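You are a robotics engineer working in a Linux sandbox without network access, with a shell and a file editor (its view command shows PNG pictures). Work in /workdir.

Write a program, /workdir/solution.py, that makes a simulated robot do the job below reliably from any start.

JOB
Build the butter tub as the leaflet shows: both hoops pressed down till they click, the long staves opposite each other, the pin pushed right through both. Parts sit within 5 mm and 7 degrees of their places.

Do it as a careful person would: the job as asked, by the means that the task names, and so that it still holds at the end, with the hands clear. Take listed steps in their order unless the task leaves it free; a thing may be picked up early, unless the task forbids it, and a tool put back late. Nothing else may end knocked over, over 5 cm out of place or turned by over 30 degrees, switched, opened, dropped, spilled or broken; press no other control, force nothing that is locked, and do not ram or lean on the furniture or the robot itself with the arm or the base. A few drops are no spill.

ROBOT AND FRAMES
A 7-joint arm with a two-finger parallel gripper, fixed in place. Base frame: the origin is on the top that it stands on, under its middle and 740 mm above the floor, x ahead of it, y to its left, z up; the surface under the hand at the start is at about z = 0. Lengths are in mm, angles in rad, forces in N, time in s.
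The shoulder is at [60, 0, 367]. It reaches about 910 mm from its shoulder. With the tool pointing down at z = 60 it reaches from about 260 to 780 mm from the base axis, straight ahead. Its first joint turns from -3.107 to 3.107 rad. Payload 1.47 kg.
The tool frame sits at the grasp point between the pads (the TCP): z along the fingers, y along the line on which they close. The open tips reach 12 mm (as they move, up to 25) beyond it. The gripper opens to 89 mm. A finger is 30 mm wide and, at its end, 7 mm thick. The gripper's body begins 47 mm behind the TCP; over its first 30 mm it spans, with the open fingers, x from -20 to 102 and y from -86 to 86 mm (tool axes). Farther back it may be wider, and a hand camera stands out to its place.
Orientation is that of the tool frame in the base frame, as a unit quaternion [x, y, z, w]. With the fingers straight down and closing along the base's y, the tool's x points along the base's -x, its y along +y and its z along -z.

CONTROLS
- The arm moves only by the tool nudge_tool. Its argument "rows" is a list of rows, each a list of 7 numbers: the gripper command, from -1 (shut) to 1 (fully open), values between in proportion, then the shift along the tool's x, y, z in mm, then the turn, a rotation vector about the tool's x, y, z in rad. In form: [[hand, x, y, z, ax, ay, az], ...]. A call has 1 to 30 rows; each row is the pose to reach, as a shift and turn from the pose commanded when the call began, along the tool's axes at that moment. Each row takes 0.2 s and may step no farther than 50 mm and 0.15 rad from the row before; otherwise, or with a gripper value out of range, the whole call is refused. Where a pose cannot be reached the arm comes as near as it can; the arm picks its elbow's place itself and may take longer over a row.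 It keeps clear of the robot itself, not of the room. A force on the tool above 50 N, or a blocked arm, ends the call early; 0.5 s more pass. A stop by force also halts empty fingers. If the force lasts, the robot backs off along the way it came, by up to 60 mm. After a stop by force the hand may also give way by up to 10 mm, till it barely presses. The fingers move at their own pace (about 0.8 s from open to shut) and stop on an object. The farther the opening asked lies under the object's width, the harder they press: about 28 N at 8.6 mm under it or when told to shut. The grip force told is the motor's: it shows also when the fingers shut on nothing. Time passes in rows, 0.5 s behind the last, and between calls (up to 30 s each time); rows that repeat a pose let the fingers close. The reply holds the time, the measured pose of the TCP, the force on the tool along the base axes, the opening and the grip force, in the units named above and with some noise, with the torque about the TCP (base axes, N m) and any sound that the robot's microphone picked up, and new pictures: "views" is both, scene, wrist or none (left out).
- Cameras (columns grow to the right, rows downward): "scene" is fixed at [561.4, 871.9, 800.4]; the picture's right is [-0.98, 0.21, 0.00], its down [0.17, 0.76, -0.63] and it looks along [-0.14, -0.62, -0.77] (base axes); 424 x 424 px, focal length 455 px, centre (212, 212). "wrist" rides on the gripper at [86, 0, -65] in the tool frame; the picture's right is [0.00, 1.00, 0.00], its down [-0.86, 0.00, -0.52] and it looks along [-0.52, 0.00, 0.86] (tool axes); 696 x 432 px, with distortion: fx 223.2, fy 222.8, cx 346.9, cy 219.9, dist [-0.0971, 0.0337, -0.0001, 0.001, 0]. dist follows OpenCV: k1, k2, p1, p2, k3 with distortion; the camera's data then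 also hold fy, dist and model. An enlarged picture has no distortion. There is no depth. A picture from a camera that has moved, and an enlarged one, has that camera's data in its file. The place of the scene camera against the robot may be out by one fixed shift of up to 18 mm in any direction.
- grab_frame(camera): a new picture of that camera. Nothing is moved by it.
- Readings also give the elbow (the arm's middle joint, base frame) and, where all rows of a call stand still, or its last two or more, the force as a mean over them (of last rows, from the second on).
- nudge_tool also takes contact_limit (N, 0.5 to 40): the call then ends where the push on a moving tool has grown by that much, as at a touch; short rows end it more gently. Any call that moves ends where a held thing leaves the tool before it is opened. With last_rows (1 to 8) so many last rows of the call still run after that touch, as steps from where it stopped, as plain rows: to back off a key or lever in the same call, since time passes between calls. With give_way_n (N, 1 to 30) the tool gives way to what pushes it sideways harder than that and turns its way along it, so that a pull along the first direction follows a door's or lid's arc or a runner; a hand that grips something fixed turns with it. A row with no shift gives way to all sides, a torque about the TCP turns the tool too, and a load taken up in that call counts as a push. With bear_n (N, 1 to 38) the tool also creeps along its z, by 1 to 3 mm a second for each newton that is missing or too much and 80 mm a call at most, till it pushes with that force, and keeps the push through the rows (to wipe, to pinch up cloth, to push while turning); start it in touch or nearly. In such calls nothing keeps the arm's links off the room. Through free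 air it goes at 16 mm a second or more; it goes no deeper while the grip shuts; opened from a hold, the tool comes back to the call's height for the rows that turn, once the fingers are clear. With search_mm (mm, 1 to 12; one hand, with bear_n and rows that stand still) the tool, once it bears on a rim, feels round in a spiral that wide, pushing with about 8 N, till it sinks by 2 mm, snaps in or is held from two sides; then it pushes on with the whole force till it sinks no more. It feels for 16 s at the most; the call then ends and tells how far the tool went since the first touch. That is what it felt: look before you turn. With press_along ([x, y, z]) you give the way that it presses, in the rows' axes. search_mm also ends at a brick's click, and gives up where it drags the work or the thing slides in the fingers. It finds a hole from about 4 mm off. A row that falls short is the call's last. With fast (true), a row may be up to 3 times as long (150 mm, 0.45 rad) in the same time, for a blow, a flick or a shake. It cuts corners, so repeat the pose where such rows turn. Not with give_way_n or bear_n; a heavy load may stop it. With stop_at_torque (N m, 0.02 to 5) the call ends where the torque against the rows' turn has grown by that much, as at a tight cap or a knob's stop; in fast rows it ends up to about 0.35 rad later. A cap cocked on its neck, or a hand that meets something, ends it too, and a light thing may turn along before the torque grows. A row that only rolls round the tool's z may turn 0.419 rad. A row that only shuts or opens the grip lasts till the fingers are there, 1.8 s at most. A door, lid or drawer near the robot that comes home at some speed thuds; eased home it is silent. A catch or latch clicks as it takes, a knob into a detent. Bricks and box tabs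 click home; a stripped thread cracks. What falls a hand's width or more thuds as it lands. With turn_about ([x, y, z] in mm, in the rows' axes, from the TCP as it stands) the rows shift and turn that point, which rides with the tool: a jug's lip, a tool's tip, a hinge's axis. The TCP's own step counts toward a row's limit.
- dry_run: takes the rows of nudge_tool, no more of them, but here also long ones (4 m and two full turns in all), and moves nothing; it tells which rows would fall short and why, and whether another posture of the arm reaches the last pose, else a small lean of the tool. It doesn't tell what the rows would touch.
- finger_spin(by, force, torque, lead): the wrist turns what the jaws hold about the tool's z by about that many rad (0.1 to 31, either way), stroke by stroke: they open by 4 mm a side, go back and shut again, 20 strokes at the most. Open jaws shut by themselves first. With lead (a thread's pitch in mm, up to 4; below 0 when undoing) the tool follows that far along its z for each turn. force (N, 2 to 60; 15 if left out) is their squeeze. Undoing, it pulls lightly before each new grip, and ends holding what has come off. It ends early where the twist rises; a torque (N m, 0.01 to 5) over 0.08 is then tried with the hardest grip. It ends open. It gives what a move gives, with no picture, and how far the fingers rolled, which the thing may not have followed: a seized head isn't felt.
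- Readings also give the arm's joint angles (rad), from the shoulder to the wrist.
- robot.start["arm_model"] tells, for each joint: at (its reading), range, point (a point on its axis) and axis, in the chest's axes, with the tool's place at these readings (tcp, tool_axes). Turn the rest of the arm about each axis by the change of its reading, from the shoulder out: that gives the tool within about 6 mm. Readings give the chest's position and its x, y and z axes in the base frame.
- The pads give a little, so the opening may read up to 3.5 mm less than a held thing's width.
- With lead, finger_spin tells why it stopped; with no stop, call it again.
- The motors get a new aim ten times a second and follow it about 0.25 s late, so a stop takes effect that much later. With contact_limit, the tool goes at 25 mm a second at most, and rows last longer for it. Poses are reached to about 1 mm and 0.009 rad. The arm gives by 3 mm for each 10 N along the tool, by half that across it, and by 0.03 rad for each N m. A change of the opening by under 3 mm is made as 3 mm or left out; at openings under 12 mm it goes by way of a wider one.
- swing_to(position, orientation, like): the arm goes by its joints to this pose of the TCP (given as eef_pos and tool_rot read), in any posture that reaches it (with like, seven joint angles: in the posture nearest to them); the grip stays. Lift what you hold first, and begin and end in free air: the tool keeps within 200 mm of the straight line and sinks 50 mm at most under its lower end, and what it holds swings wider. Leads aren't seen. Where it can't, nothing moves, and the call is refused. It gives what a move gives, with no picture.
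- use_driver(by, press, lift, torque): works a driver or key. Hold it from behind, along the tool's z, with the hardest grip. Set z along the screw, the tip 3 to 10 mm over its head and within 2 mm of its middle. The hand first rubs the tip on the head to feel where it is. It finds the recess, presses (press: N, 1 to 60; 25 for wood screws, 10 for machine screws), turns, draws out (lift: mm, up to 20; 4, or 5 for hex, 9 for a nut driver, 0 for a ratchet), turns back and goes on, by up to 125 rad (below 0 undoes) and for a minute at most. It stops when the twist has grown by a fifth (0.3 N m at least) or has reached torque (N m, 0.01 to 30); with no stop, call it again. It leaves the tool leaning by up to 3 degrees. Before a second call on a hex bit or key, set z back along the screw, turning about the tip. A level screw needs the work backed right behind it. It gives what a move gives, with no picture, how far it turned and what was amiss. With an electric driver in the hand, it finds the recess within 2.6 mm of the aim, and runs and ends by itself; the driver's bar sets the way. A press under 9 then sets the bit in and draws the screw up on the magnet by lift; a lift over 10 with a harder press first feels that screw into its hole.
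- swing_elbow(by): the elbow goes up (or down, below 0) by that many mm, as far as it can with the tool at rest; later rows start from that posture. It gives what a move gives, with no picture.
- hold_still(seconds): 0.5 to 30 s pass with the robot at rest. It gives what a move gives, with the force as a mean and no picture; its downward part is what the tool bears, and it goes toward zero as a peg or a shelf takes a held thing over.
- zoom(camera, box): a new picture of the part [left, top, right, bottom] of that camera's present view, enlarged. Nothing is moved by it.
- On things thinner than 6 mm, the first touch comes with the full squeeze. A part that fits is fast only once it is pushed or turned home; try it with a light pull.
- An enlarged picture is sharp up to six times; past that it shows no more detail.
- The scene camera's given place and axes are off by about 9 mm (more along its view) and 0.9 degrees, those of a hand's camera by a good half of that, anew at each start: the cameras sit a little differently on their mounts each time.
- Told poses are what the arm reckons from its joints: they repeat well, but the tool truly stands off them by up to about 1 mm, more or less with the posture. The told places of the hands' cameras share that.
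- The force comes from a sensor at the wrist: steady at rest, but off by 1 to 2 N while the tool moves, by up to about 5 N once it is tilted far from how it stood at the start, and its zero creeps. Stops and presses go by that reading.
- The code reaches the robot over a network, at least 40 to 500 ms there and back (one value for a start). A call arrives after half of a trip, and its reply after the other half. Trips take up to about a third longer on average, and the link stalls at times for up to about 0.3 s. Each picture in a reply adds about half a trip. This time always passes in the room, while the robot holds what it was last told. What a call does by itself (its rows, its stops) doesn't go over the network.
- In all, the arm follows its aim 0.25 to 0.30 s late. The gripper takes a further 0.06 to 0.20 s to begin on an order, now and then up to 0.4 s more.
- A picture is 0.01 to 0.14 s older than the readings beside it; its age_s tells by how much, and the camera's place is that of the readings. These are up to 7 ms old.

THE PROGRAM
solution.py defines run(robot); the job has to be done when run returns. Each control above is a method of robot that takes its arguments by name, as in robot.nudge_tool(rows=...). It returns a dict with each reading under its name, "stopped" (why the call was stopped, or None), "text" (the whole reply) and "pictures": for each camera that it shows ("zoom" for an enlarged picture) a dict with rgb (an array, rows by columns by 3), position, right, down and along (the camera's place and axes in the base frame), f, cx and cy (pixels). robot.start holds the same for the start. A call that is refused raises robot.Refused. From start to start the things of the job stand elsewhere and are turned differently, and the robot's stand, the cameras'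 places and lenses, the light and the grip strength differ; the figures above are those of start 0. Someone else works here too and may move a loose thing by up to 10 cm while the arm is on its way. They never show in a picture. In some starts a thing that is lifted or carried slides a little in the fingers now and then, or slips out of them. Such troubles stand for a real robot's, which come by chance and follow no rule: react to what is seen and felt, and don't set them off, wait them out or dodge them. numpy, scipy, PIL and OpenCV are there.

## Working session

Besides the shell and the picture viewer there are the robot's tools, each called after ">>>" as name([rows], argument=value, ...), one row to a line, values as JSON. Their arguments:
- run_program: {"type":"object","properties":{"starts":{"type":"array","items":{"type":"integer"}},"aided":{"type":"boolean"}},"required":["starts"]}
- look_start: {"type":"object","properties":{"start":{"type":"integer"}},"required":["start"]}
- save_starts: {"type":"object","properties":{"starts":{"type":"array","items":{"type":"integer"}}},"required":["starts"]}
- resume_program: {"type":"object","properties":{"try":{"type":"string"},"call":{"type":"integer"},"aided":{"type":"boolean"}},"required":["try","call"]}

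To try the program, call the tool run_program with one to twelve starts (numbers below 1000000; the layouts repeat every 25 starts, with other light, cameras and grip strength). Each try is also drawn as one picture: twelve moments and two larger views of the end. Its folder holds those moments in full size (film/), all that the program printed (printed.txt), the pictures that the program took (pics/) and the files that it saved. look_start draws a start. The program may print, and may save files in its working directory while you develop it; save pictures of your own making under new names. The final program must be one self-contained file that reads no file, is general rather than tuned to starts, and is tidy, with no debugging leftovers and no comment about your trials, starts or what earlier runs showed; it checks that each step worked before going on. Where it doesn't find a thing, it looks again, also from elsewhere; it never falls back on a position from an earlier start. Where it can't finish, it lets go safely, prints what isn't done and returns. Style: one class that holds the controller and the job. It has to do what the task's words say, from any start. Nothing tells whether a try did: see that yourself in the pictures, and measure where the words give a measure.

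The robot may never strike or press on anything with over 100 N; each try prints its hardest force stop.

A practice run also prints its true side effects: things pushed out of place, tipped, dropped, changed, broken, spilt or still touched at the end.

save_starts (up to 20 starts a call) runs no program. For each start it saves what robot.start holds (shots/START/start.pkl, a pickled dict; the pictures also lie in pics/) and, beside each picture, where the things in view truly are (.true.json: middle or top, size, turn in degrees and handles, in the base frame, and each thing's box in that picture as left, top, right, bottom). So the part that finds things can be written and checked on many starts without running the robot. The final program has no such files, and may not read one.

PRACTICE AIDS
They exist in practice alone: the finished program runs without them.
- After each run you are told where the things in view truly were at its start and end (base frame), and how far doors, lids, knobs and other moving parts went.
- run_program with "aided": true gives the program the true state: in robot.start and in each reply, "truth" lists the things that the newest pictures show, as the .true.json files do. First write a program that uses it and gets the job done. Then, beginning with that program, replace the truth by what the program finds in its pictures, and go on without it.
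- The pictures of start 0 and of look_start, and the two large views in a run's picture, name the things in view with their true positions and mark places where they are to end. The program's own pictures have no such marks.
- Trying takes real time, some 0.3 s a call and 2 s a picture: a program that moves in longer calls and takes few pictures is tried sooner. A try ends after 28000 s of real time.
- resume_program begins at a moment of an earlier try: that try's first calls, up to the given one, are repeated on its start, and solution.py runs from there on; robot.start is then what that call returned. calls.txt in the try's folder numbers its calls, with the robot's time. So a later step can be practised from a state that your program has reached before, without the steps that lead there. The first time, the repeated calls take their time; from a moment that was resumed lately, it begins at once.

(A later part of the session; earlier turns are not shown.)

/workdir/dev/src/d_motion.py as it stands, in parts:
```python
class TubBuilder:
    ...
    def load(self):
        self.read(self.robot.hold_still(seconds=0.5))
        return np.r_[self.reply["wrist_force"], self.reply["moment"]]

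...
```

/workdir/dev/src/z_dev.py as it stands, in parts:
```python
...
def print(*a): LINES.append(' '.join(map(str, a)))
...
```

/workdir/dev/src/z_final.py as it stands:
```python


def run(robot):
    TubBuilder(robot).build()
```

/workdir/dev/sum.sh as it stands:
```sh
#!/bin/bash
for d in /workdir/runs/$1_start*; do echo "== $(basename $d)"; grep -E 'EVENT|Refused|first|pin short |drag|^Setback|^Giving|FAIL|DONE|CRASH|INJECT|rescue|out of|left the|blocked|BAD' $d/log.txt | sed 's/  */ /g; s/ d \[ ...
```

```bash
cd /workdir; dev/sum.sh 069 100 | sed 's/EVENT slide[^|]*|//g; s/ \[[0-9]* t[0-9]*\] \(hold\|still\|track\|inspect\|review\)[^|]*BAD|//g' | cut -c1-2200
```

```text
== 069_start525
Setback: the wide hoop is no longer where it was|INJECT locking pin [ 34. 32.3 125.9]|Setback: the locking pin slipped out|INJECT short stave [ -1.2 -59.5 45.4]|Setback: the short stave slipped out| [180 t1447] drag [-34.4 -28. -0. ] [1.9, 3.3, 6.0]| [201 t1580] pin short 0.21 [-0.4, 0.6, -0.7]|DONE 1584.8|
== 069_start528
INJECT long stave [-73.3 -0.1 184.5]|Setback: the long stave slipped out| [87 t553] rescue [14.1 49.9] [-19.6 -0. 69.2] 64.42 upright 1.0|INJECT short stave [-72.9 -72.5 182.3]|Setback: the short stave slipped out| [142 t993] rescue [17.5 17.2] [16.9 0. 68.5] 64.42 upright 0.0| [153 t1084] rescue [17.5 72.8] [16.9 0. 61.5] 64.42 upright 1.0| [164 t1185] rescue [26. 21.2] [-15.1 -0. 75.5] 64.42 upright 1.0|INJECT narrow hoop [ 60.8 -5.8 199.8]|Setback: the narrow hoop slipped out|Setback: the narrow hoop did not click|Setback: the narrow hoop did not click|Setback: the narrow hoop did not click|Setback: the narrow hoop did not click|Setback: the narrow hoop did not click|Setback: the narrow hoop did not click|Setback: the narrow hoop did not click|Setback: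 the narrow hoop did not click|Giving up: too many tries went wrong|FAILED press the narrow hoop home|
== 069_start533
INJECT locking pin [ 13.6 6.8 124.9]|Setback: the locking pin slipped out|INJECT short stave [-214.1 -47. 184.6]|Setback: the short stave slipped out| [125 t737] rescue [16.4 72.8] [-18.6 -0. 61.5] 64.42 upright 1.0|INJECT short stave [163.3 31.9 182.1]|Setback: the short stave slipped out| [141 t831] rescue [34.4 0. ] [ -0.8 -22.2 55. ] 29.38 upright 0.0|Setback: the short stave is no longer where it was| [156 t918] rescue [17.9 17.2] [-18.6 -0. 18.5] 64.42 upright 0.0|Setback: the fingers did not get down to the short stave| [167 t1005] drag [29. -7.8 0. ] [-0.3, 0.2, 6.6]| [174 t1036] rescue [16.1 72.8] [-18.6 -0. 61.5] 64.42 upright 1.0| [239 t1590] pin short 0.12 [-0.4, -0.4, 0.4]|DONE 1594.3|
== 069_start535
INJECT short stave [-96.2 50.9 184.7]|Setback: the short stave slipped out|INJECT short stave [-98.3 64.1 185.5]|Setback: the short stave slipped out| [118 t757] rescue [ 3.4 17.2] [-18.6 -0. 31.5] 64.42 upright 0.0|INJECT short stave [ 22.8 104.7 192.4]|Setback: the short stave slipped out| [135 t873] rescue [23.8 72.8] [16.9 0. 81.5] 64.42 upright 1.0|Setback: the fingers did not get down to the short stave| [147 t962] drag [25.9 96.6 0. ] [-1.0, 0.2, 0.4]| [154 t989] rescue [17.5 72.8] [16.9 0. 61.5] 64.42 upright 1.0|Setback: the fingers did not get down to the short stave| [166 t1089] drag [-7.8 29. 0. ] [-0.8, -2.7, 5.9]| [173 t1116] rescue [17.7 72.8] [16.9 0. 61.5] 64.42 upright 1.0| [184 t1208] rescue [16.6 72.8] [-18.6 -0. 81.5] 64.42 upright 1.0| !! stopped in row 11: the held thing left the tool [ 30.6 -349. 127.6] [-1.7 0.8 -0.5 2.1 1.1 1.8 -|Setback: the short stave slipped out| [201 t1307] rescue [17.3 72.8] [16.9 0. 61.5] 64.42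 upright 1.0|Setback: the fingers did not get down to the locking pin|Setback: the fingers did not get down to the locking pin|Setback: the fingers did not get down to the locking pin|Setback: the fingers did not get down to the locking pin|Setback: the fingers did not get down to the locking pin| [352 t2321] pin short 0.38 [-0.6, -0.3, -0.2]|DONE 2324.9|
== 069_start536
INJECT locking pin [ 40.4 22.1 125.6]|Setback: the locking pin slipped out| !! stopped in row 4: the held thing left the tool [ 476.1 -227.3 278. ] [-1. 0.1 0.5 2.1 -0. 1. -0.|Setback: the short stave slipped out| [136 t758] rescue [32.6 72.8] [-18.6 -0. 61.5] 64.42 upright 1.0| !! stopped in row 4: the held thing left the tool [-184.8 -402.1 114.4] [-1.9 0.4 -0.2 2.2 0.1 0.5 |Setback: the short stave slipped out| [149 t850] rescue [17.7 72.8] [16.9 0. 61.5] 64.42 upright 1.0|Setback: the fingers did not get down to the short stave| [157 t926] drag [ 0. 100. 0.] [0.2, -2.5, 5.8]| [164 t958] rescue [17.3 72.8] [16.9 0. 61.5] 64.42 upright 1.0|INJECT short stave [399.4 140.6 184.6]|Setback: the short stave slipped out| [187 t1136] rescue [16.9 72.8] [16.9 0. 61.5] 64.42 upright 1.0|Setback: the short stave is no longer where it was| [194 t1187] rescue [16.9 72.8] [16.9 0. 61.5] 64.42 upright 1.0|Setback: the short stave is no longer where it was| [201 t1232] rescue [16.9 72.8] [16.9 0. 61.5] 64.42 upright 1.0|Setback: the short stave is no longer where it was| [208 t1276] rescue [16.9 72.8] [16.9 0. 61.5] 64.42 upright 1.0|Setback: the short stave is no longer where it was| [216 t1321] rescue [16.9 72.8] [16.9 0. 61.5] 64.42 upright 1.0|Setback: the short stave is no longer where it was| [224 t1365] rescue [16.9 72.8] [16.9 0. 61.5] 64.42 upright 1.0|Setback: the short stave is no longer where it was| [232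 t1411] rescue [16.9 72.8] [16.9 0. 61.5] 64.42 upright 1.0|Setback: the short stave is no longer where it was|Giving up: too many tries went wrong|FAILED set the staves|
== 069_start538
 !! stopped in row 2: the held thing left the tool [276.5 -84.3 126.5] [ 1.8 0.8 -1.8 3. 1.2 0.9 0.9|Setback: the wide hoop slipped out| [118 t790] first 1.62 [0.3, 0.5, 1.2]|INJECT short stave [-140.4 -45.2 183.9]|Setback: the short stave slipped out| [133 t878] rescue [39.5 72.8] [16.9 0. 81.5] 64.42 upright 1.0| !! out of reach, : row 7 (row 7: the arm would meet the robot's body; short by 3.0 mm and 0.14 rad)| !! out of reach, : row 1 (row 1: the arm would meet the robot's body; short by 3.0 mm and 0.105 rad| !! out of reach, : row 1 (row 1: the arm would meet the robot's body; short by 3.0 mm and 0.122 rad|Setback: the arm did not get where it should| [138 t927] rescue [39.5 72.8] [16.9 0. 81.5] 64.42 upright 1.0|Setback: the fingers did not get down to the short stave| [146 t988] drag [-42.4 -42.4 0. ] [0.9, 0.6, 1.2]| [154 t1055] drag [-21.2 -21.2 0. ] [1.7, 2.1, 6.2]| [161 t1080] rescue [0.4 0. ] [13.5 0. 25. ] 64.42 upright 0.0| [172 t1143] rescue [17.5 72.8] [16.9 0. 61.5] 64.42 upright 1.0|INJECT narrow hoop [ -0.5 -15.1 200.4]|Setback: the narrow hoop slipped out| [206 t1376] rescue [24.8 21.2] [13.4 0. 75.5] 64.42 upright 1.0| !! out of reach, : row 1 (row 1: the arm would meet the robot's body; short by 21.0 mm and 0.0 rad)| !! out of reach, : row 1 (row 1: the arm would meet the robot's body; short by 8.0 mm and 0.0 rad) |Setback: the arm did not get where it should| !! out of reach, : row 1 (row 1: the arm would meet the robot's body; short by 25.0 mm and 0.0 rad)| !! out of reach, : row 1 (row 1: the arm would meet the robot's body; short by 11.0 mm and 0.052 ra| !! out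 of reach, : row 1 (row 1: the arm would meet the robot's body; short by 8.0 mm and 0.035 rad|Setback: the arm did not get where it should| !! out of reach, : row 1 (row 1: the arm would meet the robot's body; short by 24.0 mm and 0.0 rad)|Setback: the arm did not get where it should| !! out of reach, : row 1 (row 1: the arm would meet the robot's body; short by 26.0 mm and 0.035 ra| !! out of reach, : row 1 (row 1: the arm would meet the robot's body; short by 20.0 mm and 0.105 ra| !! out of reach, : row 1 (row 1: the arm would meet the robot's body; short by 7.0 mm and 0.035 rad
```

```bash
cd /workdir; grep -n -A62 'INJECT narrow' runs/069_start528/log.txt | grep -v review | cut -c1-150; grep -n heard runs/069_start528/log.txt | cut -c1-100
```

```text
278:INJECT narrow hoop [ 60.8  -5.8 199.8]
279-Setback: the narrow hoop slipped out
280-RECOVER at [ 66.7  59.7 233.4]
281-  [199 t1468] choose 5.56 0
290-  [202 t1477] choose 15.76 0
291-  [205 t1494] hunt narrow hoop 0.72
292-  [205 t1494] choose 3.29 0
293-  [208 t1507] closer narrow hoop 0.78
294-  [208 t1507] fallen narrow hoop d [221.8  10.6   0. ] [  0.    0.  177.4] 0.78 err [ 0.4 -0.6 -0.5] tilt 0/180
295-  [209 t1507] still narrow hoop d [-0.3 -0.2  0. ] [0. 0. 0.] 0.74 err [ 0.1 -0.7 -0.5] tilt 0/180
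296-  [209 t1507] choose 0.47 0
297-  [210 t1522] track narrow hoop d [0.1 0.2 0. ] [ 0.  0. -0.] 0.62 err [ 0.8  0.6 -0.5] tilt 0/180
298-  [211 t1524] track narrow hoop d [0.1 0.1 0. ] [ 0.  0. -0.] 0.61 err [ 0.8  0.7 -0.5] tilt 0/180
299-  [212 t1532] hold narrow hoop d [ 0.6  0.5 -0. ] [-0.2 -0.2 -0.1] 0.83 0.83 0.83 err [-0.6  0.3 -0.4] tilt 0/180
300-  [213 t1540] hold narrow hoop d [ 0.1  0.  -0. ] [ 0.1 -0.2  0. ] 0.82 0.82 0.84 err [0.8 0.4 0.7] tilt 0/179
301-  [214 t1540] tub [ 0.6 -0.3] 0.6
302-  [215 t1551] inspect narrow hoop d [ 0.1  0.4 -0. ] [0.1 0.1 0. ] 0.82 err [0.1 0.6 0.5] tilt 0/180
303-  [215 t1551] choose 1.5 0
304-  [216 t1562] still locking pin d [-0.1  0.1  0. ] [0. 0. 0.] 0.74 err [-0.1  1.1  0.2] tilt 0/0
305-  [216 t1562] choose 23.03 1
306-  wrist 1 [-1.8  0.5  1.4  1.8  2.6 -1.3 -1. ]
307-  [217 t1581] track locking pin d [-0.1  0.   0. ] [0. 0. 0.] 0.68 err [-0.2  1.1  0.2] tilt 0/0
308-  [218 t1583] track locking pin d [-0.2  0.3  0. ] [ 0.   0.  -0.1] 0.66 err [-0.3  1.4  0.2] tilt 0/0
309-  [219 t1592] hold locking pin d [ 0.3  0.4 -0.3] [ 0.  -0.2  0.1] 0.62 0.62 0.63 err [0.7 1.  0.6] tilt 0/2
310-  [220 t1599] hold locking pin d [ 0.4  0.6 -0.3] [ 0.   0.1 -0.1] 0.57 0.57 0.57 err [0.4 0.6 0.2] tilt 1/2
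311-  [221 t1599] tub [ 0.2 -0.2] 0.63
312-  [222 t1610] inspect locking pin d [0.5 0.3 0. ] [-0.   0.   0.3] 0.59 err [-0.   0.9  0.3] tilt 1/1
313-  [222 t1610] pin on narrow [  1.3   0.3 121.3]
314-  [222 t1610] choose 28.83 -1
315-  wrist 0 [-0.9 -0.3  0.1  2.3  0.   1.1  1.6]
316-  wrist -1 [ 0.2  0.5 -1.4  1.8 -2.6 -1.3 -2.1]
317-  [222 t1647] press 135.3 [ 0.2  0.   0.2 -0.   0.   0. ]
318-  [222 t1650] press 133.8 [ 0.1 -0.1  0.1  0.   0.   0. ]
319-  [222 t1652] press 132.3 [ 0.1 -0.2 -0.1  0.   0.   0. ]
320-  [222 t1654] press 131.1 [ 0.7 -0.5  2.  -0.  -0.1 -0. ]
321-  [222 t1656] press 131.0 [-0.3  0.   6.2 -0.  -0.1  0. ]
322-  [222 t1658] press 130.9 [ 0.6  0.2 12.   0.  -0.  -0. ]
323-  [222 t1661] press 130.8 [ 0.1  0.4 15.1  0.  -0.  -0. ]
324-  [222 t1663] press 130.9 [-0.2 -1.2 20.5  0.  -0.1 -0. ]
325-  [222 t1665] press 130.8 [ 0.   0.8 27.   0.1 -0.1 -0.1]
326-  [222 t1668] press 130.7 [-1.  -0.6 29.9 -0.  -0.2 -0.1]
327-  [222 t1670] press 130.2 [ 0.3  0.9 35.4  0.1 -0.2 -0.2]
328-  [222 t1672] press 130.0 [-0.9 -0.3 42.   0.1 -0.2 -0.2]
329-Setback: the narrow hoop did not click
330-RECOVER at [ 12.3 -20.8 181.6]
331-  wrist 0 [-0.8 -0.3  0.1  2.3  0.   1.1  1.6]
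332-  [222 t1696] choose 8.72 0
333-  [223 t1698] still narrow hoop d [0.2 0.2 0. ] [-0.  0.  0.] 0.8 err [0.3 0.8 0.5] tilt 0/180
334-  [224 t1698] still locking pin d [-0.4 -2.5  0. ] [-0.   0.  -0.6] 0.71 err [0.3 0.5 0.3] tilt 1/22
335-  [225 t1698] still locking pin d [-0.1  0.   0. ] [-0.   0.  -0.1] 0.72 err [0.2 0.5 0.3] tilt 1/22
336-  [225 t1698] choose 31.58 1
337-  wrist 1 [-1.8  0.5  1.4  1.8  2.6 -1.3 -1. ]
338-  [226 t1719] track locking pin d [-0.8  0.8  0. ] [ 0.  -0.   0.1] 0.64 err [-0.6  1.3  0.3] tilt 1/22
339-  [227 t1721] track locking pin d [ 1.  -0.8 -0. ] [ 0. -0.  0.] 0.63 err [0.4 0.5 0.3] tilt 1/22
340-  [228 t1732] hold locking pin d [0.1 0.7 0.1] [ 0.   0.2 -0.1] 0.62 0.62 0.64 err [-0.1  0.9  0.8] tilt 1/23
58:   !! heard: snap [284.3 -98.7  71.2] [-1.1  0.5  0.9  2.7  2.  -0.4 -0.4] 0.0
85:   !! heard: thud [333.1 -47.2 308.9] [-2.1  0.3  2.1  2.2  2.9 -1.1  1. ] 26.4
177:   !! heard: thud [296.   -8.8 274.1] [ 1.5  0.3 -1.9  2.3 -2.7 -1.1  1.8] 29.6
```

```bash
cd /workdir; cat > /tmp/q.py <<'E'
import pickle, numpy as np,cv2
L=pickle.load(open('runs/069_start528/log.pkl','rb'))['log']
ims=[]
idx=[i for i,e in enumerate(L) if e['name']=='narrow hoop' and i<199][-3:]+[210,211,212]
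print(idx,[L[i]['kind'] for i in idx])
for i in idx:
    im=cv2.imdecode(L[i]['pic']['rgb'],1)[...,::-1]
    s=600/max(im.shape[:2]); im=cv2.resize(im,None,fx=s,fy=s); c=np.zeros((480,600,3),np.uint8); c[:im.shape[0],:im.shape[1]]=im[:480]; ims.append(c)
cv2.imwrite('dev/o.png',np.vstack([np.hstack(ims[:3]),np.hstack(ims[3:])]))
E
python /tmp/q.py
```

```text
[196, 197, 198, 210, 211, 212] ['still_there', 'track', 'track', 'track', 'track', 'see_hold']
```

View /workdir/dev/o.png

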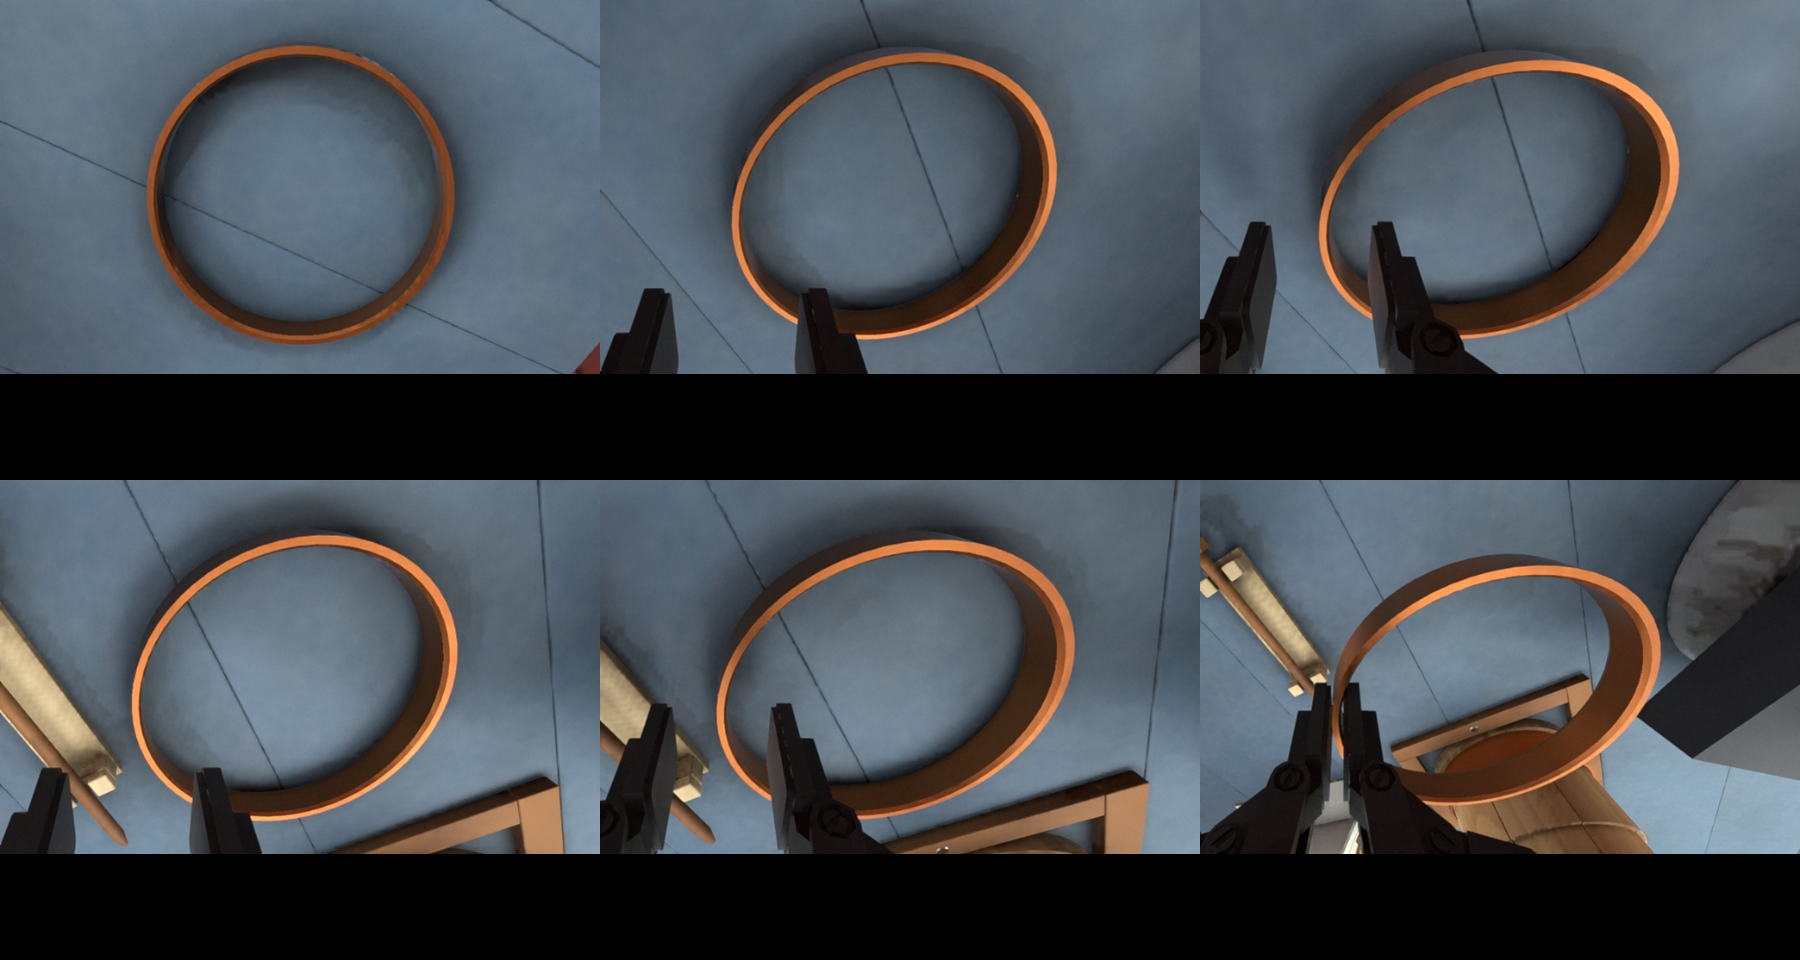

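```bash
cd /workdir; ls dev dev/src; wc -l dev/src/*; cat dev/mk.sh dev/final.sh dev/sum.sh; ls runs | tail -20
```

```text
dev:
D10.npy
__pycache__
a.png
aided1.py
b.png
base.py
c.png
cases.pkl
d.png
ds.py
e1.py
e2.py
e3.py
e4.py
e5.py
ed.py
final.sh
hand.py
k1.py
kin.py
lab.py
lab2.py
lay.py
lay2.py
leaf.py
lid.pkl
m1.py
m2.py
m3.py
m4.py
mk.sh
mount.py
mounts.pkl
o.png
o1.txt
resume.py
set10.pkl
set10b.pkl
shapefit.py
sheet.py
sheet0.png
sheet1.png
solution_v1.py
src
src_ctx5
sum.sh
t10.py
t11.py
t12.py
t13.py
t14.py
t2.py
t20.py
t21.py
t22.py
t23.py
t24.py
t25.py
t26.py
t27.py
t28.py
t29.py
t3.py
t4.py
t5.py
t6.py
t7.py
t8.py
t9.py
tab.py
vis.py

dev/src:
a_head.py
b_shapes.py
c_vision.py
d_motion.py
e_eyes.py
e_eyes0.py
f_job.py
y_drop.py
z_aid0.py
z_all.py
z_data.py
z_dev.py
z_final.py
z_probe.py
z_resume.py
z_staves.py
z_x.py
   131 dev/src/a_head.py
   214 dev/src/b_shapes.py
   273 dev/src/c_vision.py
   242 dev/src/d_motion.py
   282 dev/src/e_eyes.py
    19 dev/src/e_eyes0.py
   509 dev/src/f_job.py
    20 dev/src/y_drop.py
   109 dev/src/z_aid0.py
     3 dev/src/z_all.py
    31 dev/src/z_data.py
    49 dev/src/z_dev.py
     4 dev/src/z_final.py
    16 dev/src/z_probe.py
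    18 dev/src/z_resume.py
     5 dev/src/z_staves.py
    28 dev/src/z_x.py
  1953 total
#!/bin/bash
cd /workdir/dev/src; cat a_head.py b_shapes.py c_vision.py d_motion.py e_eyes.py f_job.py ${@:-z_dev.py} > ../../solution.py; python -m py_compile ../../solution.py && python -m pyflakes ../../solution.py 2>/dev/null; wc -l ../../solution.py
#!/bin/bash
cd /workdir/dev/src; cat a_head.py b_shapes.py c_vision.py d_motion.py e_eyes.py f_job.py z_final.py | grep -v 'self\.note(' > ../../solution.py; python -m py_compile ../../solution.py && python -m pyflakes ../../solution.py; wc -l ../../solution.py; awk 'length>130' ../../solution.py | wc -l
#!/bin/bash
for d in /workdir/runs/$1_start*; do echo "== $(basename $d)"; grep -E 'EVENT|Refused|first|pin short |drag|^Setback|^Giving|FAIL|DONE|CRASH|INJECT|rescue|out of|left the|blocked|BAD' $d/log.txt | sed 's/  */ /g; s/ d \[.*\] \[.*\] 0/ 0/; s/; the commanded.*//' | cut -c1-${2:-110} | tr '\n' '|'; echo; done
064_start405
064_start406
064_start424
065_start401
066_start401
067_start402
067_start407
067_start409
067_start410
067_start411
067_start412
067_start413
067_start414
068_start516
069_start525
069_start528
069_start533
069_start535
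069_start536
069_start538
```

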